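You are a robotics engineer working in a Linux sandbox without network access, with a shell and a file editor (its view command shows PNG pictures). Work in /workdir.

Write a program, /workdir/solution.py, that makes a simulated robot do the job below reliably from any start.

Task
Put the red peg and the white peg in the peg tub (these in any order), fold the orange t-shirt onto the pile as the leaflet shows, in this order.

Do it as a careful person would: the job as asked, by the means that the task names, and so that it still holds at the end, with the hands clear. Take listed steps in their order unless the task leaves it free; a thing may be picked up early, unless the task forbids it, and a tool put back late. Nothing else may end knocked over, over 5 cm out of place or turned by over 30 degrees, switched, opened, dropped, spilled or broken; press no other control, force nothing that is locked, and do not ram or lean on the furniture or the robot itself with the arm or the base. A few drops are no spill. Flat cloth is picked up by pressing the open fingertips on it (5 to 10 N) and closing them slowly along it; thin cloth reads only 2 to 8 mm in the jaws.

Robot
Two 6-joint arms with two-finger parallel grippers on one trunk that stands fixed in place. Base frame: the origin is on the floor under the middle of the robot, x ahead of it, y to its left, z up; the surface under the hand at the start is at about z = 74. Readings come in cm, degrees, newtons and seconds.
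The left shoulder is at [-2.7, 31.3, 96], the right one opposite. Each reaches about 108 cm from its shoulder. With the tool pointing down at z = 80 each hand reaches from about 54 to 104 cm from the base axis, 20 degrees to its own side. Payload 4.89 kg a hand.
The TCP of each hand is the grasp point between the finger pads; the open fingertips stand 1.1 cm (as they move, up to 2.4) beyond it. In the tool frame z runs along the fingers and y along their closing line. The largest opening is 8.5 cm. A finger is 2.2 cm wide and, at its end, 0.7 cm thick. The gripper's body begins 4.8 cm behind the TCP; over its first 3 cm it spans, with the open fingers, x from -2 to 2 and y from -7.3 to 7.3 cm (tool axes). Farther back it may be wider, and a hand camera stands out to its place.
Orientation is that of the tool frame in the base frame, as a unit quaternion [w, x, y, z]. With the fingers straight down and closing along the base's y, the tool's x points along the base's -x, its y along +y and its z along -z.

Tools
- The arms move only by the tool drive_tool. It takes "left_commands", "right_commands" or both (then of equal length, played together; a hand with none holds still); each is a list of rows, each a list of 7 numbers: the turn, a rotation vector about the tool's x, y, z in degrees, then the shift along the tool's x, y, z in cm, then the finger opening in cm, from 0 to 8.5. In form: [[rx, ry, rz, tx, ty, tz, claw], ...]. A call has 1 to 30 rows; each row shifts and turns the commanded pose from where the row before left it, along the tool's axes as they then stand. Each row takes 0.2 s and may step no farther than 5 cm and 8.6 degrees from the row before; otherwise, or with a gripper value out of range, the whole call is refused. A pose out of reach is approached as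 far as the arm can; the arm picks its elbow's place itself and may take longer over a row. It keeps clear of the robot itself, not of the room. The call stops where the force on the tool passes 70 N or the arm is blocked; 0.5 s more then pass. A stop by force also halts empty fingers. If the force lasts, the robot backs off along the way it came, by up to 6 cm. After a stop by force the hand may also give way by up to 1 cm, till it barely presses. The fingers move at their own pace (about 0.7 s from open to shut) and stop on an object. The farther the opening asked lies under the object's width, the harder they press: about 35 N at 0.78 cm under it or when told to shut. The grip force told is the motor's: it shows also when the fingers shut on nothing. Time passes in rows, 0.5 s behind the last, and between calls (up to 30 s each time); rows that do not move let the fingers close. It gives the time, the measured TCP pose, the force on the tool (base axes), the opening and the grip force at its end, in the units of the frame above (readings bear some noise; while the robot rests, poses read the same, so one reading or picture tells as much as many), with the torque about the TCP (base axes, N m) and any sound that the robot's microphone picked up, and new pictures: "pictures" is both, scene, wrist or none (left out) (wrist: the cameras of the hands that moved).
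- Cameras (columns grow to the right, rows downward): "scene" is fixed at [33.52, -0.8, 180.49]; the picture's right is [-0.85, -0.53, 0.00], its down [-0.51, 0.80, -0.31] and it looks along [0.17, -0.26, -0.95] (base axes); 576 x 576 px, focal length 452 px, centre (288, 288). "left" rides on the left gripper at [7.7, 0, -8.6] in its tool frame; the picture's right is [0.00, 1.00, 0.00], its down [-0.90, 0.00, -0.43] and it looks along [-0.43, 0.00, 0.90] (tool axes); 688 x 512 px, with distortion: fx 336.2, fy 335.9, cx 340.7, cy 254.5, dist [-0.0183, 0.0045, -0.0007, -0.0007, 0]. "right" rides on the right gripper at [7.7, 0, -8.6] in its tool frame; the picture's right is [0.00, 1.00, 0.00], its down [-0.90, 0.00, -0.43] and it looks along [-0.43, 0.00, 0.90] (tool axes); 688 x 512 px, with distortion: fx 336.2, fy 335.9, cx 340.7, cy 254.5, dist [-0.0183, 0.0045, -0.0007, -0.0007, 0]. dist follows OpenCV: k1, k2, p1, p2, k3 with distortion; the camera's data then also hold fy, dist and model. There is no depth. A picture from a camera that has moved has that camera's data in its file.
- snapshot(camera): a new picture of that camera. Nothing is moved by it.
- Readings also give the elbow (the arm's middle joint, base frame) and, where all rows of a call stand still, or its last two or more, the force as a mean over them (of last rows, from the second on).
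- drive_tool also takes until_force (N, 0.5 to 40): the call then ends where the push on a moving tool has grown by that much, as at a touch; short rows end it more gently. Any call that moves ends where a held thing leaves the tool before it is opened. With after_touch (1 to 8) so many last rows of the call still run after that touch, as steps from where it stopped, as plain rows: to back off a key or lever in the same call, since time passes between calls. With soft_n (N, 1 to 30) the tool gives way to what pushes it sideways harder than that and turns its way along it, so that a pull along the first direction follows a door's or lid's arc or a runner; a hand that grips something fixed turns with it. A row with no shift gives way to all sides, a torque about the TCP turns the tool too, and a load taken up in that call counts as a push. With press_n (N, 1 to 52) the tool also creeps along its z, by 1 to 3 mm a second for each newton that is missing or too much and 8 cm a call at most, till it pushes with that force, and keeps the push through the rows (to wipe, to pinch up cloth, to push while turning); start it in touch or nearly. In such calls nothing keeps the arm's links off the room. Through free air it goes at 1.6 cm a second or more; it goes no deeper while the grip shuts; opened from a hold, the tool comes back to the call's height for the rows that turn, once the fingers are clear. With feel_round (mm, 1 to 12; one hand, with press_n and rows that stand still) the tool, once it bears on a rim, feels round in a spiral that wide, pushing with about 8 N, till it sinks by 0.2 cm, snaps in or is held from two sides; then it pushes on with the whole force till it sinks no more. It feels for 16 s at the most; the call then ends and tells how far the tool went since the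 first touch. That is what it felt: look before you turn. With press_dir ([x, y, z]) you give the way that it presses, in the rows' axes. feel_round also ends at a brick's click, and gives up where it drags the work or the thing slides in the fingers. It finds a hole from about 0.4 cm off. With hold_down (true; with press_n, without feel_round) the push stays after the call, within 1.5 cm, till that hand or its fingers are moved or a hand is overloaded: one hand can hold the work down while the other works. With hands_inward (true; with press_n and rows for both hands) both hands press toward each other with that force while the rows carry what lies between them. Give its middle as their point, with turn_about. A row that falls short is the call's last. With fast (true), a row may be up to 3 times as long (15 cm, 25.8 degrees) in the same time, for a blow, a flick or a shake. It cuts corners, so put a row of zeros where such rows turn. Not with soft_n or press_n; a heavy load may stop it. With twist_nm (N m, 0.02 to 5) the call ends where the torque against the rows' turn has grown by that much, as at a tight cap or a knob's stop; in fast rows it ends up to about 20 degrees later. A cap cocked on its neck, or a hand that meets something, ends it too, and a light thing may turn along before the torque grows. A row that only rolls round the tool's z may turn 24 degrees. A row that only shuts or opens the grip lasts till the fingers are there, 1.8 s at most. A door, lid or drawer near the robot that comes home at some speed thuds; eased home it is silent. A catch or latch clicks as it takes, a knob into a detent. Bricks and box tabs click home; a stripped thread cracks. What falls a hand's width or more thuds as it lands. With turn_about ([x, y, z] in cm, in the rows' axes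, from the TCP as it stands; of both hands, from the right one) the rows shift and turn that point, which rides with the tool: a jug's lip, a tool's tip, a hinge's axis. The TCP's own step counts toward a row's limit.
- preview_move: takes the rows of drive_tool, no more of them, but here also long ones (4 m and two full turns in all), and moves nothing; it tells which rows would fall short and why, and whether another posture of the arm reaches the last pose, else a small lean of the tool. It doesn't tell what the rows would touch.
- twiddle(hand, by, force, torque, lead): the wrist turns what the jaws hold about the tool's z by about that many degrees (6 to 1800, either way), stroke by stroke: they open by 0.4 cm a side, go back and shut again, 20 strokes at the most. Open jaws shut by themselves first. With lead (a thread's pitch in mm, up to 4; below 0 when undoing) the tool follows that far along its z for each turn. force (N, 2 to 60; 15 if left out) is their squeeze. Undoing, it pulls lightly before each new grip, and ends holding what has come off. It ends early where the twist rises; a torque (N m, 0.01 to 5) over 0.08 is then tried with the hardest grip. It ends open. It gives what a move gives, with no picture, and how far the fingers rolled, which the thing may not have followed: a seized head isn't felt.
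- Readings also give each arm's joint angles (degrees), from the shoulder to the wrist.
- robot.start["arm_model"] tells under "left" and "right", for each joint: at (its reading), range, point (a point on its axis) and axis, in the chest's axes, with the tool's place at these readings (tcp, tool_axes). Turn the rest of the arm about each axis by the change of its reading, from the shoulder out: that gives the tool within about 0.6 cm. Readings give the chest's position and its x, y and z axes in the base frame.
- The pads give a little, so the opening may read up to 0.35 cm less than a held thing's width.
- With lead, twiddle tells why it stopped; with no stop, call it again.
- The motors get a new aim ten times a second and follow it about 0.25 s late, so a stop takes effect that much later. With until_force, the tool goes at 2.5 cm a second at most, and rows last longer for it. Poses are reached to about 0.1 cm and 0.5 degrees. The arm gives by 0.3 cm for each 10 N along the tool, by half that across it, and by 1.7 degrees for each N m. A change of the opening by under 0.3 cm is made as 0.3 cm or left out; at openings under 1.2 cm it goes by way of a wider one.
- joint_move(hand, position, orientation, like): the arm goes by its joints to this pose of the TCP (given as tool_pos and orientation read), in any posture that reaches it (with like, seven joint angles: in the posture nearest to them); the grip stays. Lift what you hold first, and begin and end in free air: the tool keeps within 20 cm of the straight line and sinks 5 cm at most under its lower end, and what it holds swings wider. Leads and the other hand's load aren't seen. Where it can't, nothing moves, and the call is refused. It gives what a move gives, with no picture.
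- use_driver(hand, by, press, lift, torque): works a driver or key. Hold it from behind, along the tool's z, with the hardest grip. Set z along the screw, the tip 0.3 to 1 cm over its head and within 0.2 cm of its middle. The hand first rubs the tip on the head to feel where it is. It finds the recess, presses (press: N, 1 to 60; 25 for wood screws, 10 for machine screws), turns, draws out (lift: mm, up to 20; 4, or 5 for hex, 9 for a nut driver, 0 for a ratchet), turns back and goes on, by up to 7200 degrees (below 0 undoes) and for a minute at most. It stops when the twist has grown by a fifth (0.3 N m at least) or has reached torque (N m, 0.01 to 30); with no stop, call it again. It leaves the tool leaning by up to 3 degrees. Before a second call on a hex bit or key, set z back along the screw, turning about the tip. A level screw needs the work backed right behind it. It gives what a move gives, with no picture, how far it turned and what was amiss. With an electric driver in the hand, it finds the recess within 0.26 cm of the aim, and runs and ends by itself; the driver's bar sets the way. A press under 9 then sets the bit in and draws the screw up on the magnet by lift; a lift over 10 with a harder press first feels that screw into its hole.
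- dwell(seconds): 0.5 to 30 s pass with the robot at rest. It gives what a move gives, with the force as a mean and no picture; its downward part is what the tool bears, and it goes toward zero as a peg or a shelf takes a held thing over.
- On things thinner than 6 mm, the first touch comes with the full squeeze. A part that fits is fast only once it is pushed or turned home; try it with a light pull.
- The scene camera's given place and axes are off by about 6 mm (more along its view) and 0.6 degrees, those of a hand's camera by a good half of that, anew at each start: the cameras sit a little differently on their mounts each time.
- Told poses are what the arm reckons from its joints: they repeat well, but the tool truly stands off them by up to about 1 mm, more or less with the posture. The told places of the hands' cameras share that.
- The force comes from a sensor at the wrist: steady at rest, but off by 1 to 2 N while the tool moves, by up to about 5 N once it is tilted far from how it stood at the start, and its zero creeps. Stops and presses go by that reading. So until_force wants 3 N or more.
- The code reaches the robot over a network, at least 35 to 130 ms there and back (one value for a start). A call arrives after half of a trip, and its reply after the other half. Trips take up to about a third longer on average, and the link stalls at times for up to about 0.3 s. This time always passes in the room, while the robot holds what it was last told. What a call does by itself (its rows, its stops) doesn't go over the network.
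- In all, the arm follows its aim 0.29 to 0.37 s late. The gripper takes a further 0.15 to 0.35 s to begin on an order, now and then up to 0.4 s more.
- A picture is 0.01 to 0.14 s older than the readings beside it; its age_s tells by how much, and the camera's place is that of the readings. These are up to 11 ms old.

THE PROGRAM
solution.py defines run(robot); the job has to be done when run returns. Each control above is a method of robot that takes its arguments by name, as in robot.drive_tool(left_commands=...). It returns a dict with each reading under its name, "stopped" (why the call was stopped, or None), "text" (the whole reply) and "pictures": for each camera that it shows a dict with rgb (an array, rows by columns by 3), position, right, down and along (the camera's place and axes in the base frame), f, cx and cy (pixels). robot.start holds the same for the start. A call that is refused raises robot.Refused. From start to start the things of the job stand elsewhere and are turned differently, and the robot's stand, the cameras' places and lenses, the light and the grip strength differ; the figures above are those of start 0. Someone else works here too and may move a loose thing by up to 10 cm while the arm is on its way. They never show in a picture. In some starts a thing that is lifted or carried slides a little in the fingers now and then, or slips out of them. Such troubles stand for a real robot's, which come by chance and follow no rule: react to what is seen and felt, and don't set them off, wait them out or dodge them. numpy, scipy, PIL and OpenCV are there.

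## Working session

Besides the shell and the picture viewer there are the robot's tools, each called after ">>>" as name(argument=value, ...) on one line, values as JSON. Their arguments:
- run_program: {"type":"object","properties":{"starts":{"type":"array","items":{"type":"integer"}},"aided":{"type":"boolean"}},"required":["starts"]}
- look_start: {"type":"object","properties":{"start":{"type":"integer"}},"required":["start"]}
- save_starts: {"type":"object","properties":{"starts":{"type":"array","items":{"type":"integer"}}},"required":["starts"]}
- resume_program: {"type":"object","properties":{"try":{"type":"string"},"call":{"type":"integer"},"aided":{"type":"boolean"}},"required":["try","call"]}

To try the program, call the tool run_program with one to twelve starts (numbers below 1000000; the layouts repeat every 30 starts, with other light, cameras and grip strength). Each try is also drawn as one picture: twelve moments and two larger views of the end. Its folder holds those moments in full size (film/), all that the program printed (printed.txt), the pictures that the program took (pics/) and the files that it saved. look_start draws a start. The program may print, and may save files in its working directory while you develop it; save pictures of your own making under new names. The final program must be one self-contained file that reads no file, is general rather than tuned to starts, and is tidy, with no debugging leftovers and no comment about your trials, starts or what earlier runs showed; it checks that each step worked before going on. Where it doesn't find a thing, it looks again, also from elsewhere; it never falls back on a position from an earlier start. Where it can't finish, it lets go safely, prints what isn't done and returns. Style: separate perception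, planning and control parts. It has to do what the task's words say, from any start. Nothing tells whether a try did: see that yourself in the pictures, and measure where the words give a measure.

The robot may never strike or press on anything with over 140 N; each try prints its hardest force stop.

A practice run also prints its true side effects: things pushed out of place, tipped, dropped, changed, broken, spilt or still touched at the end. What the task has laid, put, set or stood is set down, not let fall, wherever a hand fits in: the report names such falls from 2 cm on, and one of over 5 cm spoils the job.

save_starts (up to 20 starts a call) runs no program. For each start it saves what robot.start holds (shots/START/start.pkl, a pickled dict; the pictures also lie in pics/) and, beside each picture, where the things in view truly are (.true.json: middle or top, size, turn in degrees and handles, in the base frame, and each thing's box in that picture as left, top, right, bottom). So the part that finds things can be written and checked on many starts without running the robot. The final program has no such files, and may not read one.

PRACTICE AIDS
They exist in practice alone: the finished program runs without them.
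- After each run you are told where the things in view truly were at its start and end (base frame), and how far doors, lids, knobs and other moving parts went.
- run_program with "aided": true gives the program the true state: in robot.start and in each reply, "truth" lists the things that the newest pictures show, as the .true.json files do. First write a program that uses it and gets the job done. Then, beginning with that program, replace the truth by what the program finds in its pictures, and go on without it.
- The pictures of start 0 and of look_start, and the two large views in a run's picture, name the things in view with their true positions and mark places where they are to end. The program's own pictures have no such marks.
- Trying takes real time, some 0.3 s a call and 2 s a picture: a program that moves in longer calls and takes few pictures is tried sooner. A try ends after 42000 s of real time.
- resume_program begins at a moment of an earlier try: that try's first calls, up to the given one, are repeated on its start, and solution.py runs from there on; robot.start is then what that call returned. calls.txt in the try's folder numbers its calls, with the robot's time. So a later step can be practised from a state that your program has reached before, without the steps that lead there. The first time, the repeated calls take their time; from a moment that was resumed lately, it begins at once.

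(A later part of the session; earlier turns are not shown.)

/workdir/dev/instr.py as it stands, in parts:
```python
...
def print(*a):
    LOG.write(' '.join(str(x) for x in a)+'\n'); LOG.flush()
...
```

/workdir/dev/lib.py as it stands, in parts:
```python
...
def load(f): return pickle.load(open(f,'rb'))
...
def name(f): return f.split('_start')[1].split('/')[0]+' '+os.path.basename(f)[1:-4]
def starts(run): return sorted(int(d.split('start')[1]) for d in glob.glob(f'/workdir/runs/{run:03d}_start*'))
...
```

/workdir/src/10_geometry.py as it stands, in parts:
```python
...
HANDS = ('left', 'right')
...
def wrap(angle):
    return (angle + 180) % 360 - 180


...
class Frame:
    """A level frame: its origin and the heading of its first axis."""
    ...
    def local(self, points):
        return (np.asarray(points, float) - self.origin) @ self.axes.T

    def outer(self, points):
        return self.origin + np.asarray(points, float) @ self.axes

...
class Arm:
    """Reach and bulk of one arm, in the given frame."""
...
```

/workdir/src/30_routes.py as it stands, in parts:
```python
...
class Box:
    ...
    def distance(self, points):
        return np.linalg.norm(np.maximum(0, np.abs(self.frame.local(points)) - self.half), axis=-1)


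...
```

```bash
cd /workdir; grep -h 'moved' runs/009_start*/log.txt | grep -v '0.0, 0.0, 0.0'; for s in 8 14; do echo == $s; python3 - <<E
from dev.lib import *
for f in pk(9,$s,'*')[:16]:
    p=load(f); print(name(f),p['time'],{k:(np.round(v.get('centre',v.get('top')),1).tolist(),round(v['yaw'])) for k,v in p['truth'].items() if 'peg' in k})
E
done; grep -v truth runs/009_start8/log.txt | sed -n 8,10p | cut -c200-400;  grep -v truth runs/009_start17/log.txt | sed -n 5,30p | cut -c1-170
```

```text
== 8
8 001_survey_scene None {'red peg': ([11.4, -8.2, 5.0], -75), 'peg tub top': ([39.6, -9.9, 0.4], -75), 'white peg': ([18.0, -10.9, 5.0], -95)}
8 002_over_right None {'red peg': ([11.4, -8.2, 5.0], -75), 'peg tub top': ([39.6, -9.9, 0.4], -75), 'white peg': ([18.0, -10.9, 5.0], -95)}
8 003_tub_right None {'red peg': ([11.4, -8.2, 5.0], -75), 'peg tub top': ([39.6, -9.9, 0.4], -75), 'white peg': ([18.0, -10.9, 5.0], -95), 'peg tub': ([39.6, -9.9, 2.5], -75)}
8 004_pegs_right None {'red peg': ([11.4, -8.2, 5.0], -75), 'peg tub top': ([39.6, -9.9, 0.4], -75), 'white peg': ([18.0, -10.9, 5.0], -95), 'peg tub': ([39.6, -9.9, 2.5], -75)}
8 005_peghover_right None {'red peg': ([11.4, -8.2, 5.0], -75), 'peg tub top': ([39.6, -9.9, 0.4], -75), 'white peg': ([18.0, -10.9, 5.0], -95), 'peg tub': ([39.6, -9.9, 2.5], -75)}
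8 006_heap_left None {'red peg': ([10.0, -14.0, 5.0], -78), 'peg tub top': ([39.6, -9.9, 0.4], -75), 'white peg': ([17.8, -10.9, 5.0], -95)}
8 007_heap_right None {'red peg': ([10.0, -14.0, 5.0], -78), 'peg tub top': ([39.6, -9.9, 0.4], -75), 'white peg': ([17.8, -10.9, 5.0], -95)}
8 008_slv0_left None {'red peg': ([10.0, -14.0, 5.0], -78), 'peg tub top': ([39.6, -9.9, 0.4], -75), 'white peg': ([17.8, -10.9, 5.0], -95), 'peg tub': ([39.6, -9.9, 2.5], -75)}
8 009_slv0_right None {'red peg': ([10.0, -14.0, 5.0], -78), 'peg tub top': ([39.6, -9.9, 0.4], -75), 'white peg': ([17.8, -10.9, 5.0], -95), 'peg tub': ([39.6, -9.9, 2.5], -75)}
8 010_slv1_left None {'red peg': ([10.0, -14.0, 5.0], -78), 'peg tub top': ([39.6, -9.9, 0.4], -75), 'white peg': ([17.8, -10.9, 5.0], -95), 'peg tub': ([39.6, -9.9, 2.5], -75)}
8 011_slv1_right None {'red peg': ([10.0, -14.0, 5.0], -78), 'peg tub top': ([39.6, -9.9, 0.4], -75), 'white peg': ([17.8, -10.9, 5.0], -95), 'peg tub': ([39.6, -9.9, 2.5], -75)}
8 012_hang1_scene None {'red peg': ([10.0, -14.0, 5.0], -78), 'peg tub top': ([39.6, -9.9, 0.4], -75), 'white peg': ([17.8, -10.9, 5.0], -95)}
8 013_slv2_left None {'red peg': ([10.0, -14.0, 5.0], -78), 'peg tub top': ([39.6, -9.9, 0.4], -75), 'white peg': ([17.8, -10.9, 5.0], -95), 'peg tub': ([39.6, -9.9, 2.5], -75)}
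8 014_slv2_right None {'red peg': ([10.0, -14.0, 5.0], -78), 'peg tub top': ([39.6, -9.9, 0.4], -75), 'white peg': ([17.8, -10.9, 5.0], -95), 'peg tub': ([39.6, -9.9, 2.5], -75)}
8 015_slv3_left None {'red peg': ([10.0, -14.0, 5.0], -78), 'peg tub top': ([39.6, -9.9, 0.4], -75), 'white peg': ([17.8, -10.9, 5.0], -95), 'peg tub': ([39.6, -9.9, 2.5], -75)}
8 016_slv3_right None {'red peg': ([10.0, -14.0, 5.0], -78), 'peg tub top': ([39.6, -9.9, 0.4], -75), 'white peg': ([17.8, -10.9, 5.0], -95), 'peg tub': ([39.6, -9.9, 2.5], -75)}
== 14
14 001_survey_scene None {'red peg': ([13.0, -8.3, 5.0], -73), 'peg tub top': ([41.6, -7.4, 0.4], -118), 'white peg': ([19.7, -10.7, 5.0], -93)}
14 002_over_right None {'red peg': ([13.0, -8.3, 5.0], -73), 'peg tub top': ([41.6, -7.4, 0.4], -118), 'white peg': ([19.7, -10.7, 5.0], -93)}
14 003_tub_right None {'red peg': ([13.0, -8.3, 5.0], -73), 'peg tub top': ([41.6, -7.4, 0.4], -118), 'white peg': ([19.7, -10.7, 5.0], -93), 'peg tub': ([41.6, -7.4, 2.5], -118)}
14 004_pegs_right None {'red peg': ([13.0, -8.3, 5.0], -73), 'peg tub top': ([41.6, -7.4, 0.4], -118), 'white peg': ([19.7, -10.7, 5.0], -93), 'peg tub': ([41.6, -7.4, 2.5], -118)}
14 005_peghover_right None {'red peg': ([13.0, -8.3, 5.0], -73), 'peg tub top': ([41.6, -7.4, 0.4], -118), 'white peg': ([19.7, -10.7, 5.0], -93), 'peg tub': ([41.6, -7.4, 2.5], -118)}
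14 006_peggrip_right None {'red peg': ([13.0, -8.3, 5.0], -73), 'peg tub top': ([41.6, -7.4, 0.4], -118), 'white peg': ([19.7, -10.7, 5.0], -93), 'peg tub': ([41.6, -7.4, 2.5], -118)}
14 007_tubhover_right None {'red peg': ([42.9, -8.1, 11.3], -118), 'peg tub top': ([41.6, -7.4, 0.4], -118), 'white peg': ([19.7, -10.7, 5.0], -93), 'peg tub': ([41.6, -7.4, 2.5], -118)}
14 008_tub_right None {'red peg': ([42.9, -8.1, 1.2], -118), 'peg tub top': ([41.6, -7.4, 0.4], -118), 'white peg': ([19.7, -10.7, 5.0], -93), 'peg tub': ([41.6, -7.4, 2.5], -118)}
14 009_pegs_right None {'red peg': ([42.9, -8.1, 1.2], -118), 'peg tub top': ([41.6, -7.4, 0.4], -118), 'white peg': ([19.7, -10.7, 5.0], -93), 'peg tub': ([41.6, -7.4, 2.5], -118)}
14 010_peghover_right None {'red peg': ([42.9, -8.1, 1.2], -118), 'peg tub top': ([41.6, -7.4, 0.4], -118), 'white peg': ([19.7, -10.7, 5.0], -93), 'peg tub': ([41.6, -7.4, 2.5], -118)}
14 011_peggrip_right None {'red peg': ([42.9, -8.1, 1.2], -118), 'peg tub top': ([41.6, -7.4, 0.4], -118), 'white peg': ([22.9, -6.3, 5.0], -132), 'peg tub': ([41.6, -7.4, 2.5], -118)}
14 012_tubhover_right None {'red peg': ([42.9, -8.1, 1.2], -118), 'peg tub top': ([41.6, -7.4, 0.4], -118), 'white peg': ([22.9, -6.3, 5.0], -132), 'peg tub': ([41.6, -7.4, 2.5], -118)}
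14 013_tubend_right None {'red peg': ([43.1, -8.2, 1.2], -119), 'peg tub top': ([41.6, -7.4, 0.4], -118), 'white peg': ([22.9, -6.3, 5.0], -132), 'peg tub': ([41.6, -7.4, 2.5], -118)}
14 014_heap_left None {'red peg': ([43.1, -8.2, 1.2], -119), 'peg tub top': ([41.6, -7.4, 0.4], -118), 'white peg': ([22.9, -6.3, 5.0], -132)}
14 015_heap_right None {'red peg': ([43.1, -8.2, 1.2], -119), 'peg tub top': ([41.6, -7.4, 0.4], -118), 'white peg': ([22.9, -6.3, 5.0], -132)}
14 016_slv0_left None {'red peg': ([43.1, -8.2, 1.2], -119), 'peg tub top': ([41.6, -7.4, 0.4], -118), 'white peg': ([22.9, -6.3, 5.0], -132), 'peg tub': ([41.6, -7.4, 2.5], -118)}

.2, 5.5, 104.7, -0.6, -0.2] w=4.2 F=[-0.6, 0.8, 2.4]

  t=17.8 real=67 n=6   l:[19.9, 67.3, 38.0, 40.0, -0.4, 0.2] w=8.52 F=[-0.2, 0.0, -0.4] r:[17.9, -5.8, 24.3, 49.2, -6.7, -7.5] w=8.52 F=[0.3, -0.4, 0.4]
   plan ['right'] 0.3 0.2s
  t=21.2 real=81 n=8   l:[20.0, 67.2, 37.9, 39.5, 0.0, -0.1] w=8.52 F=[0.1, -0.6, -0.5] r:[11.2, -8.1, 11.5, 103.9, 0.2, -0.1] w=4.24 F=[0.3, 0.0, -0.3]
moved [0.0, 0.0, 0.0]
  t=22.4 real=88 n=2   r:[11.4, -8.1, 4.5, 103.9, 0.1, 0.1] w=4.24 F=[0.1, -0.1, -0.1]
  t=24.3 real=97 n=3   r:[11.4, -8.0, 4.5, 103.9, 0.1, 0.2] w=1.79 F=[0.0, -0.3, 0.0]
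  t=27.3 real=114 n=11   r:[40.9, -3.9, 11.0, 86.8, -0.0, -0.2] w=1.79 F=[0.0, -0.2, -0.3]
tub moved [0.0, 0.0, 0.0]
  t=32.0 real=138 n=3 {'until_force': 6}  r:[40.8, -3.9, 1.1, 86.8, -0.0, -0.2] w=1.79 F=[0.2, -0.1, 0.1]
  t=33.3 real=143 n=2   r:[40.8, -3.9, 1.1, 86.8, -0.0, -0.2] w=2.68 F=[0.2, -0.3, 0.1]
  t=34.6 real=148 n=3   r:[40.8, -4.0, 11.1, 86.8, -0.0, -0.2] w=2.68 F=[-0.1, -0.2, -0.9]
  t=37.0 real=157 n=8   l:[19.9, 67.3, 38.0, 40.0, 0.1, -0.1] w=8.52 F=[0.3, -0.1, -0.3] r:[43.7, -0.5, 19.3, 37.5, -8.0, -5.7] w=8.52 F=[-0.2, -0.3, 0.1]
  t=39.9 real=169 n=6   l:[20.0, 67.2, 37.9, 39.5, 0.0, -0.1] w=8.52 F=[-0.2, 0.3, -0.7] r:[18.0, -5.9, 24.5, 49.2, -6.3, -7.7] w=8.52 F=[0.4, -0.3, 0.1]
   plan ['right'] 0.2 0.1s
  t=42.0 real=180 n=6   l:[19.9, 67.3, 38.1, 40.0, 0.0, -0.1] w=8.52 F=[-0.2, 0.4, -0.3] r:[17.8, -10.9, 11.5, 83.7, -0.1, -0.1] w=4.24 F=[0.4, -0.1, -0.3]
moved [0.0, 0.0, 0.0]
  t=44.1 real=189 n=2   r:[17.8, -11.0, 4.4, 83.6, -0.2, 0.0] w=4.24 F=[0.4, -0.2, 0.0]
  t=46.2 real=199 n=3   r:[17.8, -11.0, 4.4, 83.6, -0.2, 0.0] w=1.79 F=[0.4, -0.1, -0.1]
  t=48.5 real=215 n=8   r:[37.9, -3.7, 11.1, 86.8, -0.1, -0.1] w=1.79 F=[0.0, -0.3, -0.3]
tub moved [0.0, 0.0, 0.0]
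  t=53.3 real=242 n=3 {'until_force': 6}  r:[37.9, -3.7, 1.1, 86.8, -0.1, 0.4] w=1.79 F=[0.2, -0.1, -0.5]
  t=54.8 real=248 n=2   r:[37.9, -3.7, 1.1, 86.8, -0.1, 0.4] w=2.68 F=[-0.1, 0.0, -0.5]
  t=56.1 real=252 n=3   r:[37.9, -3.6, 11.2, 86.7, 0.1, 0.4] w=2.68 F=[-0.2, -0.1, -1.1]
  t=58.5 real=260 n=7   l:[19.9, 67.2, 38.0, 39.5, 0.1, -0.1] w=8.52 F=[-0.2, 0.1, -0.2] r:[43.7, -0.4, 19.2, 37.8, -7.8, -6.2] w=8.52 F=[0.2, -0.1, 0.2]
m 26.514276099663952
  t=64.7 real=282 n=21   l:[20.8, 29.8, 37.6, -5.8, -10.2, 1.1] w=8.52 F=[0.2, -0.1, -0.3] r:[19.4, -83.6, 38.4, -40.4, 0.1, -0.5] w=8.52 F=[0.1, -0.1, -0.5]
```

```bash
cd /workdir; python3 -c "
from dev.lib import *
raw(pk(9,6,'up[0-3]_*')[-8:]+pk(9,6,'tr[0-3]_*')+pk(9,6,'hang3*')+pk(9,28,'hang3_scene'),cols=4,size=(380,285))"
```

```text
(no output)
```

View /tmp/s.png

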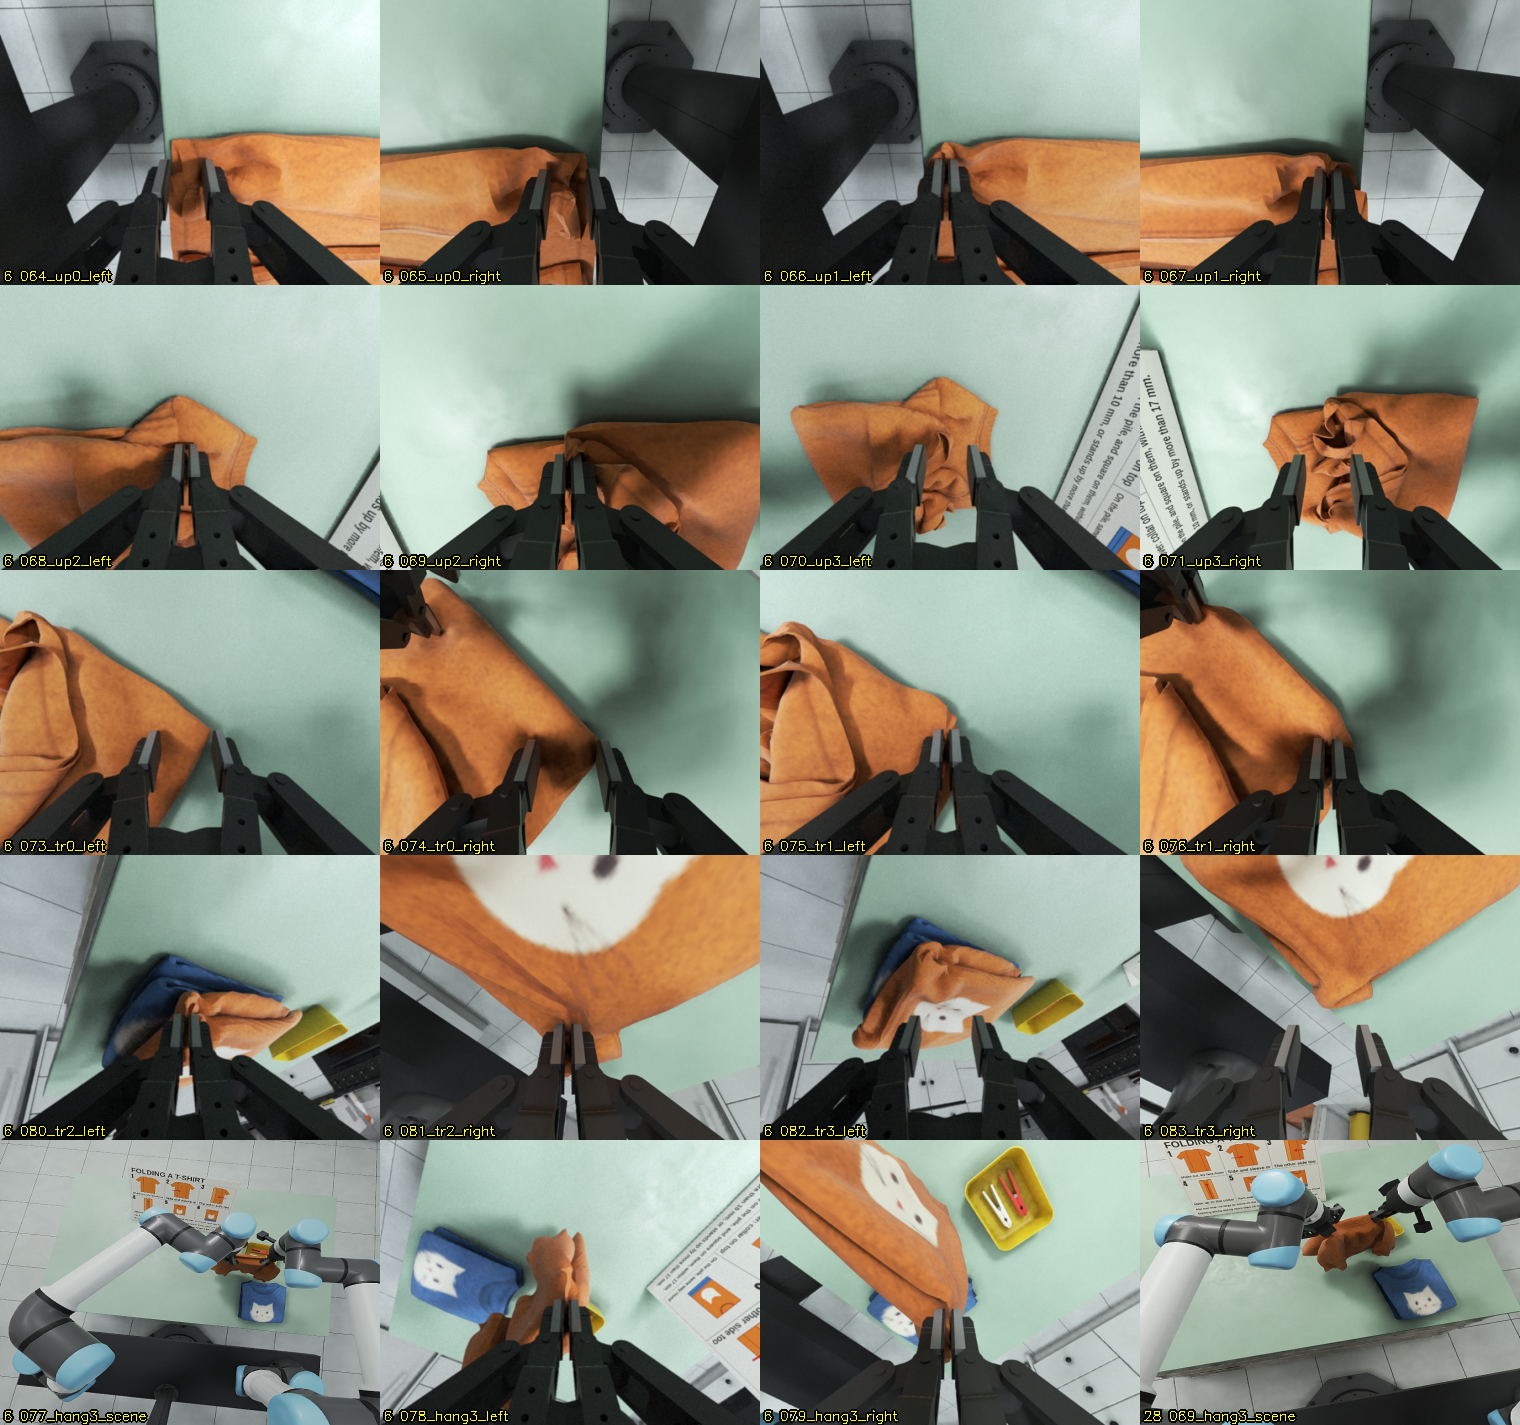

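```bash
cd /workdir; python3 -c "
from dev.lib import *
raw(pk(9,17,'f1[0-3]_*')+pk(9,24,'f1[01]_*')[:4]+pk(9,14,'f2[01]_*')[:4],cols=4,size=(380,285),crop=(144,130,544,430))"; for s in 17 24 14; do grep -E 'press_n' runs/009_start$s/log.txt | cut -c22-200; echo; done
```

```text
5 {'press_n': 7}  l:[13.9, 40.0, 0.2, 22.1, -37.4, -14.8] w=0.33 F=[1.1, -0.5, 10.1] r:[16.9, 21.5, 0.3, -7.8, -39.8, 5.7] w=0.33 F=[1.9, 0.9, 9.6]
=5 {'press_n': 7}  l:[10.5, 35.3, 0.2, -85.5, 1.6, -19.6] w=0.29 F=[-1.6, -0.7, 1.8] r:[12.7, 8.4, 0.2, 94.4, 0.2, 0.1] w=0.44 F=[-1.0, -1.7, 11.1]
=5 {'press_n': 7}  l:[2.7, 40.3, 0.1, 90.3, 0.4, -35.8] w=0.2 F=[-0.3, 0.0, 10.4] r:[2.6, 12.4, 0.2, 90.2, 0.2, 0.4] w=0.44 F=[0.4, 0.5, 6.4]
=5 {'press_n': 7}  r:[3.7, 11.7, 0.2, -19.1, 0.2, -0.0] w=0.2 F=[0.4, 0.4, 6.3] l:[32.5, 6.7, 0.3, 40.9, -5.6, -5.4] w=0.36 F=[-0.3, -0.2, 7.2]
=5 {'press_n': 7}  r:[3.1, 40.2, 0.2, 145.9, -23.4, 15.9] w=0.33 F=[1.2, -0.6, 7.1] l:[36.1, 42.5, 0.3, -79.1, -0.3, -0.0] w=0.29 F=[-1.7, -0.3, 6.8]

 {'press_n': 7}  l:[10.8, 31.4, 0.2, -48.4, 0.2, -0.2] w=0.43 F=[-1.4, -1.2, 8.5] r:[24.4, 18.3, 0.3, 132.0, -5.2, 6.2] w=0.52 F=[0.8, -0.6, 7.3]
=5 {'press_n': 7}  l:[12.6, 37.2, 0.2, -94.2, 0.2, -0.0] w=0.52 F=[-0.3, 0.7, 6.9] r:[10.5, 10.4, 0.2, 85.8, 0.2, 0.1] w=0.32 F=[0.7, 1.0, 7.2]
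=5 {'press_n': 7}  r:[34.1, 2.9, 0.2, 60.5, 0.1, 0.5] w=0.32 F=[-1.0, -0.7, 7.1]
=5 {'press_n': 7}  r:[3.5, 9.8, 0.2, -0.2, 0.2, -0.3] w=0.0 F=[-0.7, -0.8, 5.4]
=5 {'press_n': 7}  r:[34.1, 2.9, 0.0, 60.5, -0.0, 0.3] w=0.0 F=[-1.2, -0.9, 7.4]

 {'press_n': 7}  l:[15.7, 31.0, 0.2, -80.3, 0.3, 0.0] w=0.43 F=[-0.7, -2.0, 6.2] r:[19.7, 12.4, 0.5, 99.7, 0.3, 0.4] w=0.41 F=[0.4, 0.8, 5.9]
=5 {'press_n': 7}  l:[6.0, 38.2, 0.3, -93.8, 0.2, 0.3] w=0.31 F=[0.6, -0.2, 4.3] r:[4.2, 10.3, 0.2, 86.5, 0.2, -0.1] w=0.31 F=[0.7, 0.1, 7.1]
=5 {'press_n': 7}  l:[32.5, 6.2, 0.3, -29.7, 0.4, 0.2] w=0.6 F=[1.0, 0.4, 6.9]
=5 {'press_n': 7}  r:[3.2, 10.4, 0.2, 90.3, 0.3, -0.2] w=0.19 F=[0.7, 0.9, 7.5]
=5 {'press_n': 7}  l:[34.3, 42.6, 0.2, 30.3, 0.3, -0.1] w=0.65 F=[0.2, -1.2, 6.1]
=5 {'press_n': 7}  r:[3.2, 38.6, 0.2, 90.3, -0.2, -0.0] w=0.0 F=[1.4, -0.3, 5.2]
=5 {'press_n': 7}  l:[34.2, 42.6, -0.1, 29.8, -0.0, 0.1] w=0.0 F=[-2.0, 0.1, 6.3]
```

View /tmp/s.png

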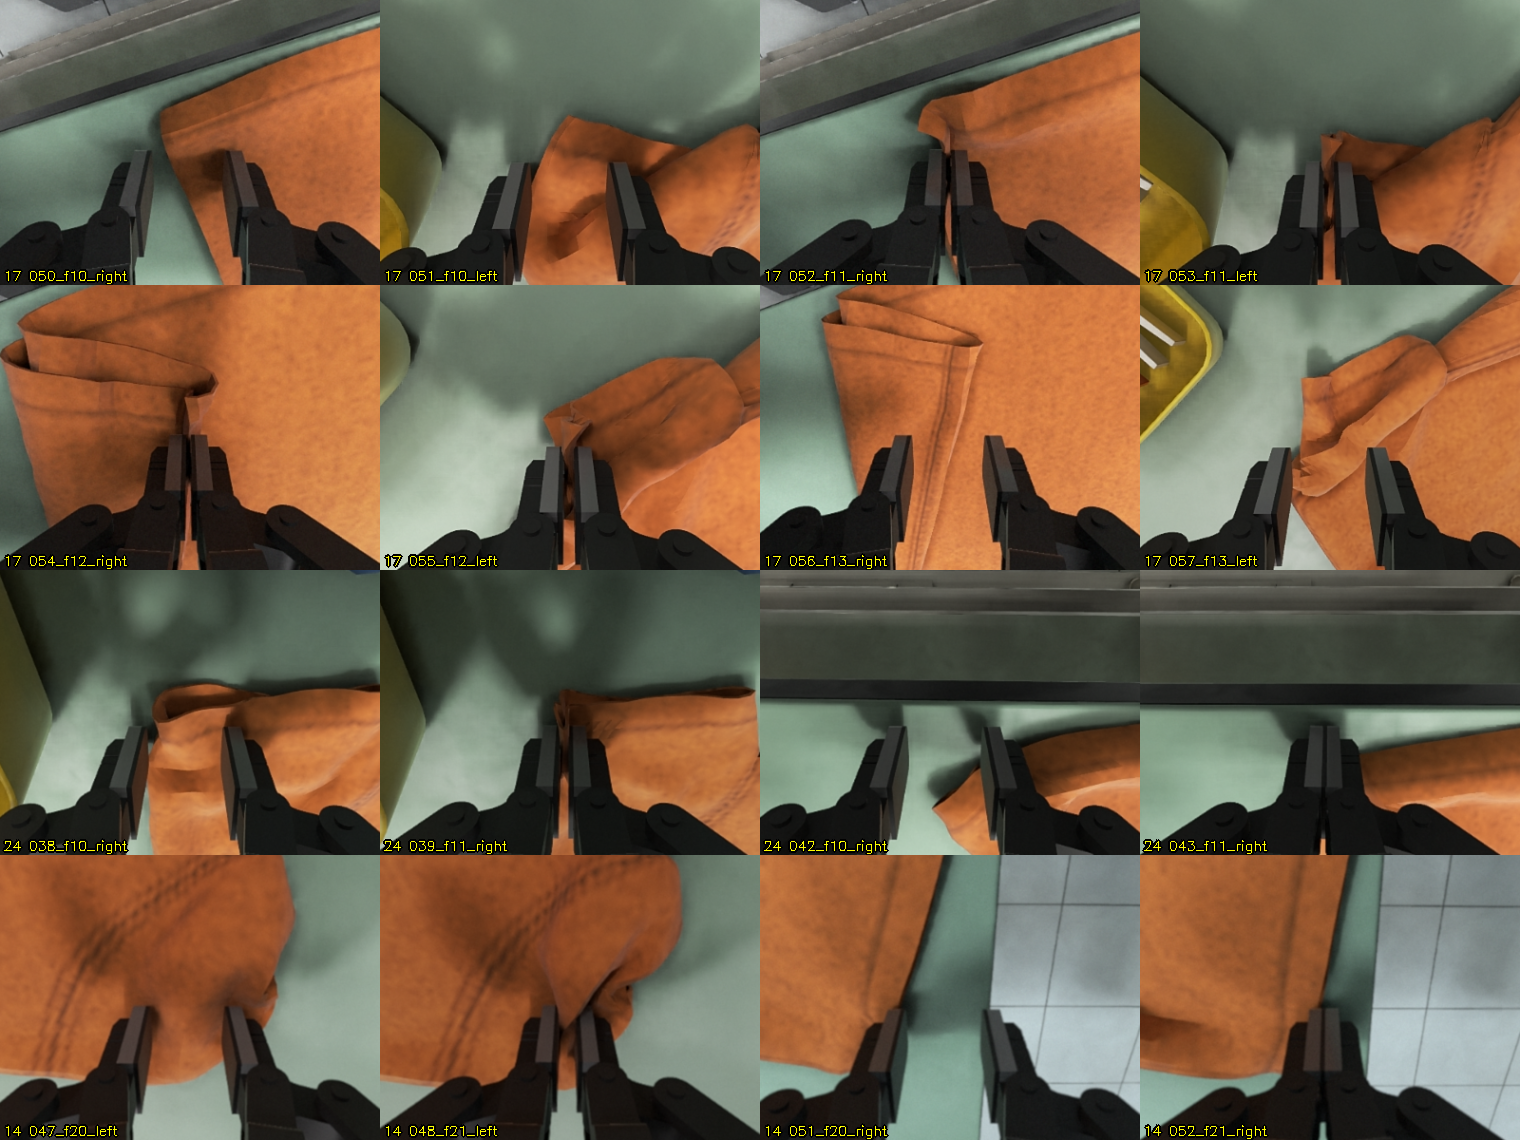

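```bash
cd /workdir; python3 - <<'E'
from dev.lib import *
import re
for s in starts(9):
    V=eval(open(f'runs/009_start{s}/log.txt').readline().split(' ',1)[1])
    for f in pk(9,s,'back*')+pk(9,s,'swung*')+pk(9,s,'s2*')[:1]+pk(9,s,'s6_*')+pk(9,s,'s5_*')+pk(9,s,'s4_*'):
        p=load(f); T=p['truth'].get('orange t-shirt')
        if T and ('back' in f or 'swung' in f or 's2' in f): print(s,V['swing'],V['shake'],name(f)[-14:],'hand',p['spots']['left'][[0,2]].round(1),'neck',T['neck'].round(1),'sleeves',[c.round(1).tolist() for c in T['own_corners'][2:]])
        elif T: print('      ',name(f),'top',round(T['top_z']-74,1))
E
grep -h -A1 'truth back' runs/009_start{6,28,16}/log.txt | grep -v truth | cut -c1-60; grep -h -B1 'truth back' runs/009_start{6,28,16}/log.txt | grep -v truth | cut -c1-60
```

```text
0 p1 1 031_back_scene hand [ 0. 44.] neck [ 1.6 27.5  3.5] sleeves [[-2.3, 45.8, 9.8], [-2.4, 13.1, 10.8]]
0 p1 1 32_swung_scene hand [17.1 13. ] neck [35.1 28.7  0.8] sleeves [[42.7, 48.3, 0.1], [41.0, 10.2, 0.8]]
0 p1 1 0 037_s2_right hand [21.3 38.3] neck [32.7 29.   0.7] sleeves [[36.1, 50.2, 0.2], [36.3, 8.0, 0.9]]
4 p1 0 031_back_scene hand [ 0. 44.] neck [ 1.1 23.9  4.5] sleeves [[-1.4, 41.2, 11.3], [-1.0, 9.5, 12.5]]
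4 p1 0 32_swung_scene hand [17.1 13.1] neck [38.9 26.9  0.3] sleeves [[39.9, 44.8, 0.8], [39.9, 5.4, 1.3]]
4 p1 0 4 037_s2_left hand [11.3 61.4] neck [39.3 25.6  0.2] sleeves [[32.6, 46.5, 0.8], [34.2, 2.9, 1.3]]
       4 064_s5_left top 4.1
       4 055_s4_left top 3.7
6 p2 0 031_back_scene hand [ 4. 44.] neck [ 5.1 25.5  3.1] sleeves [[1.5, 42.3, 9.3], [1.2, 9.1, 11.8]]
6 p2 0 32_swung_scene hand [21.1 13. ] neck [54.  25.2  0.2] sleeves [[42.4, 44.7, 0.1], [42.1, 8.4, 0.8]]
6 p2 0 6 037_s2_left hand [18.6 61.6] neck [44.2 25.3  0.2] sleeves [[33.2, 46.8, 0.1], [32.1, 8.2, 0.8]]
       6 084_s6_right top 8.3
       6 072_s5_left top 5.8
       6 055_s4_left top 4.4
8 p1 0 023_back_scene hand [-0.  44.1] neck [ 1.4 23.8  2.5] sleeves [[-1.1, 42.2, 8.1], [-1.6, 11.8, 11.6]]
8 p1 0 24_swung_scene hand [17.  12.9] neck [43.5 24.2  0.6] sleeves [[40.0, 43.6, 0.1], [37.9, 9.2, 1.1]]
8 p1 0 8 029_s2_left hand [ 9.7 61.4] neck [42.6 24.8  0.2] sleeves [[34.0, 44.2, 0.1], [32.4, 8.6, 1.2]]
       8 068_s6_right top 8.7
       8 056_s5_left top 5.5
       8 047_s4_left top 3.5
12 p15 1 024_back_scene hand [ 1. 44.] neck [ 3.1 25.   3.7] sleeves [[-1.8, 43.1, 11.1], [1.3, 9.9, 11.9]]
12 p15 1 25_swung_scene hand [21.1 16.1] neck [47.9 25.4  0.2] sleeves [[35.4, 43.4, 0.6], [37.7, 9.0, 0.9]]
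12 p15 1 12 030_s2_left hand [ 9.  61.4] neck [44.3 25.1  0.2] sleeves [[31.7, 43.3, 0.6], [34.2, 8.2, 1.0]]
       12 065_s5_left top 5.3
       12 048_s4_left top 4.3
14 p1 1 031_back_scene hand [-0.  43.9] neck [ 0.7 25.1  4.3] sleeves [[-3.7, 41.5, 10.7], [-2.6, 8.1, 12.0]]
14 p1 1 32_swung_scene hand [17.  13.1] neck [44.1 25.7  0.2] sleeves [[36.0, 43.2, 0.1], [38.2, 7.4, 0.1]]
14 p1 1 14 037_s2_left hand [17.6 61.7] neck [43.3 24.9  0.2] sleeves [[32.0, 44.3, 0.1], [33.2, 6.9, 0.1]]
16 small 0 031_back_scene hand [23. 44.] neck [20.  23.7  5.6] sleeves [[19.4, 42.5, 11.1], [20.5, 8.2, 13.5]]
16 small 0 32_swung_scene hand [15.9 11.1] neck [47.8 24.9  1.5] sleeves [[39.7, 45.2, 0.1], [38.9, 8.9, 0.9]]
16 small 0 16 037_s2_left hand [18.4 61.7] neck [42.8 23.7  0.2] sleeves [[33.5, 46.2, 0.1], [32.5, 8.3, 0.9]]
       16 076_s6_right top 10.5
       16 064_s5_left top 6.6
       16 055_s4_left top 4.5
17 pump 0 031_back_scene hand [26.  43.9] neck [24.9 26.   4.3] sleeves [[22.5, 44.6, 10.8], [25.8, 10.5, 10.3]]
17 pump 0 043_back_scene hand [-0. 44.] neck [ 0.5 27.2  4.5] sleeves [[-1.7, 46.0, 11.8], [-1.1, 11.2, 10.1]]
17 pump 0 32_swung_scene hand [16.  11.1] neck [26.9 25.8  1. ] sleeves [[40.9, 41.0, 0.8], [44.3, 13.4, 0.1]]
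17 pump 0 44_swung_scene hand [17. 13.] neck [42.8 27.8  0.2] sleeves [[38.9, 46.1, 0.6], [40.7, 7.5, 0.1]]
17 pump 0 17 037_s2_left hand [28.1 58. ] neck [24.7 26.   0.7] sleeves [[37.3, 43.5, 1.3], [36.7, 8.7, 0.4]]
       17 067_s4_left top 3.5
19 p1 1 031_back_scene hand [ 0. 44.] neck [ 0.5 25.4  5.5] sleeves [[-2.1, 41.2, 11.6], [-2.4, 7.0, 11.4]]
19 p1 1 32_swung_scene hand [17.  13.1] neck [38.8 26.4  0.2] sleeves [[38.0, 43.8, 0.1], [41.3, 3.8, 0.1]]
19 p1 1 19 037_s2_left hand [27.6 57.7] neck [39.6 26.4  0.5] sleeves [[30.6, 44.9, 0.1], [33.9, 1.9, 0.5]]
22 p15 0 031_back_scene hand [ 1. 44.] neck [ 2.3 25.4  3.2] sleeves [[-0.7, 41.1, 9.0], [-0.6, 11.1, 11.2]]
22 p15 0 32_swung_scene hand [21.  16.1] neck [43.5 25.8  0.2] sleeves [[40.3, 43.5, 0.1], [39.3, 10.0, 1.0]]
22 p15 0 2 037_s2_right hand [13.6 38.2] neck [43.2 25.5  0.4] sleeves [[32.7, 44.3, 0.1], [32.5, 9.3, 1.1]]
       22 071_s6_right top 10.7
       22 064_s5_right top 5.9
       22 055_s4_right top 4.2
24 small 1 031_back_scene hand [23. 44.] neck [21.  24.8  4.4] sleeves [[21.1, 43.5, 10.4], [20.3, 7.5, 11.6]]
24 small 1 32_swung_scene hand [16.2 11. ] neck [43.3 24.6  0.6] sleeves [[40.7, 45.0, 0.1], [42.5, 3.3, 0.8]]
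24 small 1 24 037_s2_left hand [18.7 61.7] neck [41.8 25.   0.5] sleeves [[32.7, 45.7, 0.1], [34.1, 1.6, 0.7]]
28 p15 0 031_back_scene hand [ 1.1 44.1] neck [ 1.7 27.4  4.3] sleeves [[-1.0, 42.9, 11.5], [-1.2, 9.6, 10.8]]
28 p15 0 32_swung_scene hand [20.9 16. ] neck [48.  26.5  0.4] sleeves [[37.6, 44.2, 0.5], [39.1, 5.4, 0.1]]
28 p15 0 28 037_s2_left hand [18.2 61.7] neck [43.1 27.   0.3] sleeves [[31.4, 45.0, 0.5], [33.2, 4.0, 0.1]]
       28 076_s6_right top 8.8
       28 064_s5_left top 6.5
       28 055_s4_left top 4.5
  t=128.2 real=2594 n=7 {'fast': True}  l:[21.1, 38.8, 13.0,
--
  t=122.8 real=2555 n=6 {'fast': True}  l:[20.9, 40.6, 16.0,
--
  t=121.6 real=2721 n=6 {'fast': True}  l:[15.9, 38.9, 11.1,
  t=125.8 real=2504 n=9   l:[4.0, 38.8, 44.0, -90.2, -0.3, 0
--
  t=120.8 real=2469 n=10   l:[1.1, 40.6, 44.1, -90.4, -0.1, 
--
  t=118.9 real=2617 n=7   l:[23.0, 38.9, 44.0, -89.9, 0.2, -
```

```bash
cd /workdir; python3 -c "
from dev.lib import *
raw(pk(9,14,'over*')+pk(9,14,'pegs*')+pk(9,14,'peghover*')+pk(9,14,'peggrip*')+pk(9,14,'tubhover*')[:1]+pk(9,14,'tubend*')+pk(9,24,'tubend*')+pk(9,6,'pegs*')[:1]+pk(9,8,'pegs*')[:1],cols=4,size=(400,298))
LL=load('dev/layouts.pkl')
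for i,L in LL.items():
  if i<30:
    F=Frame(L['u']*L['a0']+L['v']*L['b0'],L['th']); T=L['T']
    print(i,round(L['th']),[Arm(h,F).base[:2].round().astype(int).tolist() for h in HANDS],'pile',F.local(T['pile']['centre'][:2]).round(1),round(wrap(T['pile']['yaw']+90-L['th'])),'tub',F.local(T['peg tub']['centre'][:2]).round(),round(T['peg tub']['yaw']-L['th']),'heap',F.local(T['orange t-shirt']['centre'][:2]).round())
"
```

```text
0 0 [[-19, 83], [-20, -1]] pile [ 14.5 -10. ] 4 tub [42. -3.] -98 heap [12. 32.]
1 -45 [[-56, -14], [3, -74]] pile [ 14.3 -10. ] 0 tub [42. -6.] -104 heap [17. 30.]
2 -44 [[-62, -25], [-3, -85]] pile [ 15.2 -10. ] 6 tub [41. -8.] -112 heap [11. 17.]
3 -45 [[-61, -14], [-1, -73]] pile [ 16.1 -10. ] 8 tub [41. -4.] -64 heap [20. 30.]
4 0 [[-27, 64], [-26, -20]] pile [ 14.5 -10. ] 4 tub [38. -9.] -98 heap [12. 23.]Traceback (most recent call last):
  File "<string>", line 8, in <module>
    print(i,round(L['th']),[Arm(h,F).base[:2].round().astype(int).tolist() for h in HANDS],'pile',F.local(T['pile']['centre'][:2]).round(1),round(wrap(T['pile']['yaw']+90-L['th'])),'tub',F.local(T['peg tub']['centre'][:2]).round(),round(T['peg tub']['yaw']-L['th']),'heap',F.local(T['orange t-shirt']['centre'][:2]).round())
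                                                                                                                                                                                                   ~^^^^^^^^^^^
KeyError: 'peg tub'
```

View /tmp/s.png

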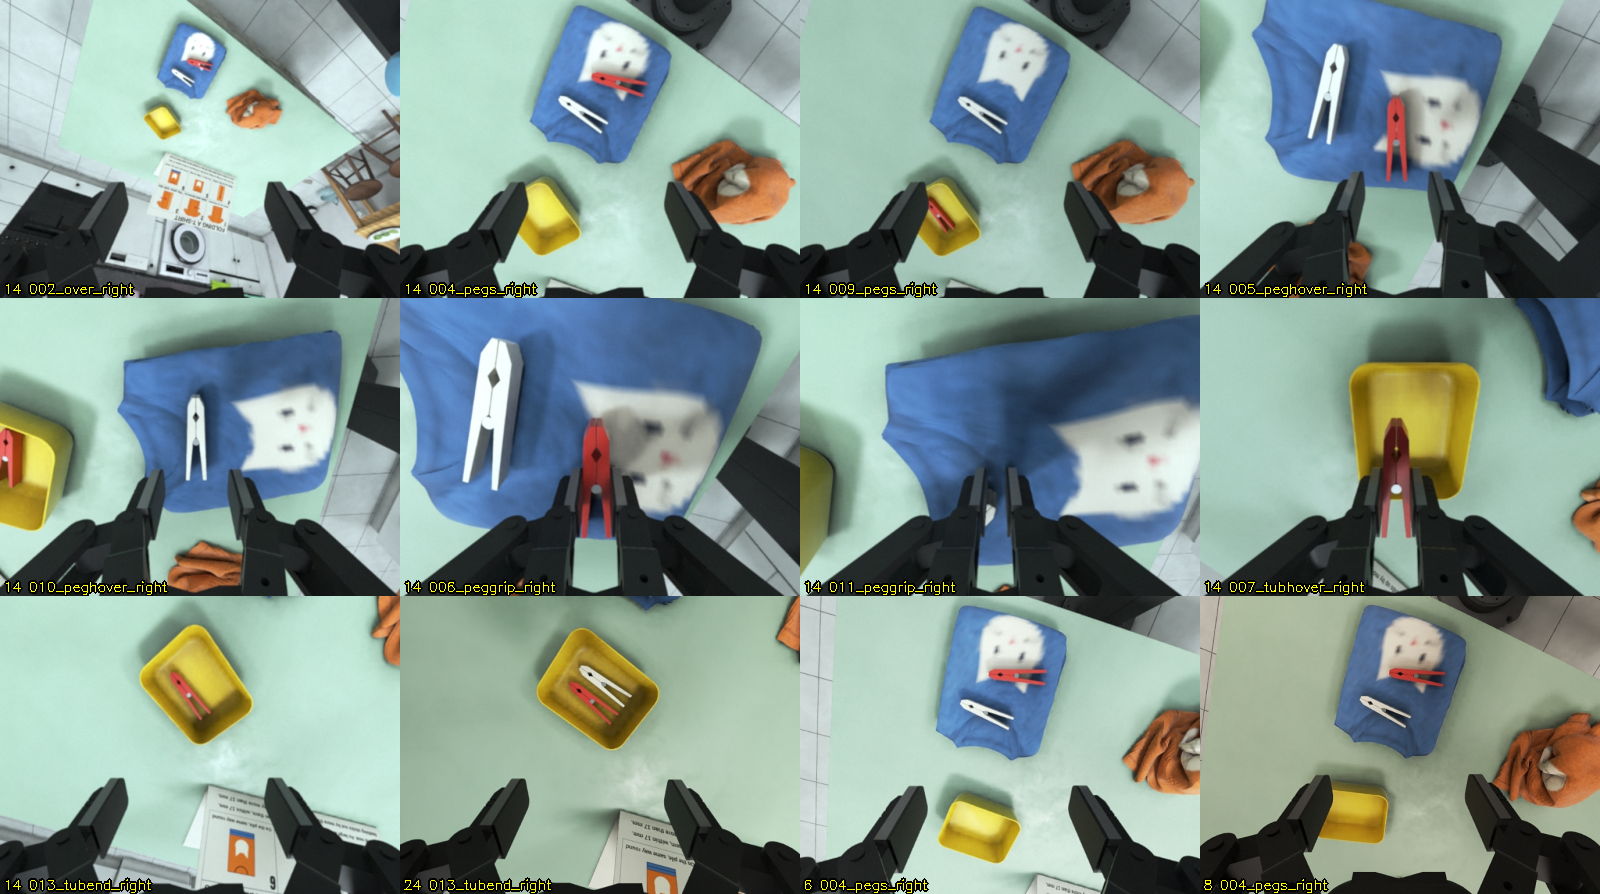

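```bash
cd /workdir; python3 -c "
from dev.lib import *
import json
LL=load('dev/layouts.pkl')
for i,L in sorted(LL.items(),key=lambda kv:(round(kv[1]['th']/30),kv[1]['a0'])):
    F=Frame(L['u']*L['a0']+L['v']*L['b0'],L['th']); T=L['T']; tub=[o for o in json.load(open(f'shots/{i}/pics/000_scene.true.json'))['things'] if 'top' in o][0]
    t=Frame(F.local(tub['top'][:2]),tub['yaw']-L['th']); A=[Arm(h,F) for h in HANDS]
    print(i,round(L['th']),[a.base[:2].round().astype(int).tolist() for a in A],'pile',F.local(T['pile']['centre'][:2])[0].round(1),round(wrap(T['pile']['yaw']+90-L['th'])),'tub',t.origin.round(),round(t.angle),'left',t.outer([[7,5.5],[7,-5.5],[-7,5.5],[-7,-5.5]])[:,1].max().round(1),'Rtub',round(A[1].distance(t.origin)),'Lsleeve',round(A[0].distance([34.3,47])),'Lpile',round(A[0].distance([30,-2])))
"; grep -h 'plain corners' runs/009_start*/log.txt
```

```text
11 -45 [[-56, -16], [4, -75]] pile 15.5 3 tub [40. -8.] -114 left 0.4 Rtub 76 Lsleeve 110 Lpile 87
9 -46 [[-57, -16], [3, -75]] pile 14.4 1 tub [ 37. -11.] -104 left -3.2 Rtub 72 Lsleeve 111 Lpile 88
18 -46 [[-61, -21], [-1, -80]] pile 15.7 -6 tub [38. -9.] -90 left -1.5 Rtub 81 Lsleeve 117 Lpile 93
3 -45 [[-61, -14], [-1, -73]] pile 16.1 8 tub [41. -4.] -64 left 4.9 Rtub 81 Lsleeve 113 Lpile 91
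7 -45 [[-61, -11], [-1, -70]] pile 14.4 1 tub [ 40. -14.] -99 left -6.0 Rtub 70 Lsleeve 112 Lpile 92
23 -45 [[-51, -9], [9, -68]] pile 15.5 -1 tub [40. -3.] -77 left 5.1 Rtub 73 Lsleeve 102 Lpile 81
1 -45 [[-56, -14], [3, -74]] pile 14.3 0 tub [42. -6.] -104 left 2.2 Rtub 78 Lsleeve 109 Lpile 87
29 -45 [[-57, -8], [2, -68]] pile 15.0 4 tub [41. -9.] -83 left -1.5 Rtub 70 Lsleeve 106 Lpile 87
2 -44 [[-62, -25], [-3, -85]] pile 15.2 6 tub [41. -8.] -112 left 0.6 Rtub 89 Lsleeve 120 Lpile 95
25 -45 [[-65, -15], [-6, -74]] pile 16.5 2 tub [41. -6.] -118 left 3.2 Rtub 83 Lsleeve 117 Lpile 96
24 0 [[-18, 60], [-18, -24]] pile 17.0 3 tub [41. -7.] -110 left 1.2 Rtub 61 Lsleeve 54 Lpile 79
0 0 [[-19, 83], [-20, -1]] pile 14.5 4 tub [42. -3.] -98 left 4.7 Rtub 62 Lsleeve 64 Lpile 98
16 0 [[-19, 52], [-20, -32]] pile 15.4 0 tub [38. -7.] -96 left 1.0 Rtub 63 Lsleeve 54 Lpile 73
19 0 [[-20, 48], [-20, -36]] pile 15.4 0 tub [39. -8.] -86 left -1.0 Rtub 65 Lsleeve 54 Lpile 71
6 0 [[-20, 64], [-20, -20]] pile 15.7 1 tub [42. -7.] -97 left 1.0 Rtub 63 Lsleeve 57 Lpile 83
17 0 [[-20, 34], [-20, -50]] pile 14.3 3 tub [39. -4.] -93 left 3.5 Rtub 76 Lsleeve 56 Lpile 62
20 0 [[-20, 97], [-21, 13]] pile 14.1 8 tub [ 41. -13.] -65 left -4.8 Rtub 67 Lsleeve 74 Lpile 111
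22 0 [[-26, 73], [-25, -11]] pile 15.3 4 tub [ 40. -13.] -102 left -5.0 Rtub 65 Lsleeve 66 Lpile 93
4 0 [[-27, 64], [-26, -20]] pile 14.5 4 tub [38. -9.] -98 left -1.2 Rtub 65 Lsleeve 63 Lpile 87
28 -1 [[-30, 54], [-29, -30]] pile 15.8 9 tub [41. -5.] -70 left 3.6 Rtub 74 Lsleeve 65 Lpile 82
14 0 [[-34, 44], [-34, -40]] pile 16.2 6 tub [42. -7.] -118 left 1.4 Rtub 82 Lsleeve 68 Lpile 79
8 0 [[-41, 51], [-41, -33]] pile 14.5 4 tub [ 40. -10.] -75 left -1.7 Rtub 84 Lsleeve 75 Lpile 89
5 0 [[-44, 56], [-44, -28]] pile 15.8 5 tub [40. -4.] -88 left 2.9 Rtub 87 Lsleeve 79 Lpile 95
27 0 [[-45, 54], [-44, -30]] pile 15.6 -2 tub [39. -8.] -82 left -0.7 Rtub 86 Lsleeve 80 Lpile 94
12 0 [[-46, 45], [-46, -39]] pile 13.2 6 tub [39. -7.] -110 left 1.3 Rtub 91 Lsleeve 81 Lpile 90
13 0 [[-50, 69], [-50, -15]] pile 14.0 4 tub [ 38. -11.] -102 left -2.7 Rtub 89 Lsleeve 87 Lpile 107
21 1 [[-49, 55], [-51, -29]] pile 14.3 0 tub [36. -3.] -89 left 4.0 Rtub 91 Lsleeve 84 Lpile 98
26 0 [[-50, 60], [-50, -24]] pile 14.0 1 tub [36. -5.] -84 left 2.8 Rtub 88 Lsleeve 86 Lpile 101
15 0 [[-51, 47], [-51, -37]] pile 14.2 9 tub [ 40. -10.] -89 left -2.8 Rtub 95 Lsleeve 85 Lpile 94
10 0 [[-54, 50], [-54, -34]] pile 14.5 3 tub [38. -7.] -115 left 2.2 Rtub 96 Lsleeve 88 Lpile 98
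plain corners [[9.8, 42.4], [8.6, 12.4]] true [[10.0, 42.9], [8.9, 12.6]]
plain corners [[9.4, 39.4], [7.1, 9.8]] true [[10.4, 39.7], [7.9, 10.4]]
plain corners [[4.7, 39.4], [2.6, 9.1]] true [[4.5, 40.3], [2.5, 8.7]]
plain corners [[10.6, 39.5], [9.2, 10.5]] true [[10.8, 39.1], [9.2, 11.6]]
plain corners [[9.8, 36.8], [11.8, 7.1]] true [[9.2, 37.3], [11.5, 8.1]]
plain corners [[2.0, 42.0], [1.8, 11.1]] true [[1.5, 42.3], [1.6, 12.3]]
plain corners [[9.4, 35.5], [11.7, 6.7]] true [[8.4, 35.8], [11.2, 7.0]]
plain corners [[12.2, 40.8], [8.3, 11.3]] true [[12.6, 42.1], [8.7, 12.7]]
plain corners [[11.2, 38.6], [9.0, 9.2]] true [[11.1, 39.3], [8.9, 9.8]]
plain corners [[3.8, 38.5], [6.5, 7.4]] true [[3.5, 38.7], [6.4, 6.9]]
plain corners [[10.0, 38.1], [8.5, 9.7]] true [[10.0, 38.4], [9.2, 10.2]]
plain corners [[10.7, 39.0], [8.6, 8.9]] true [[10.9, 40.0], [8.7, 8.6]]
plain corners [[7.5, 40.4], [4.2, 10.0]] true [[7.6, 41.2], [4.2, 9.7]]
```

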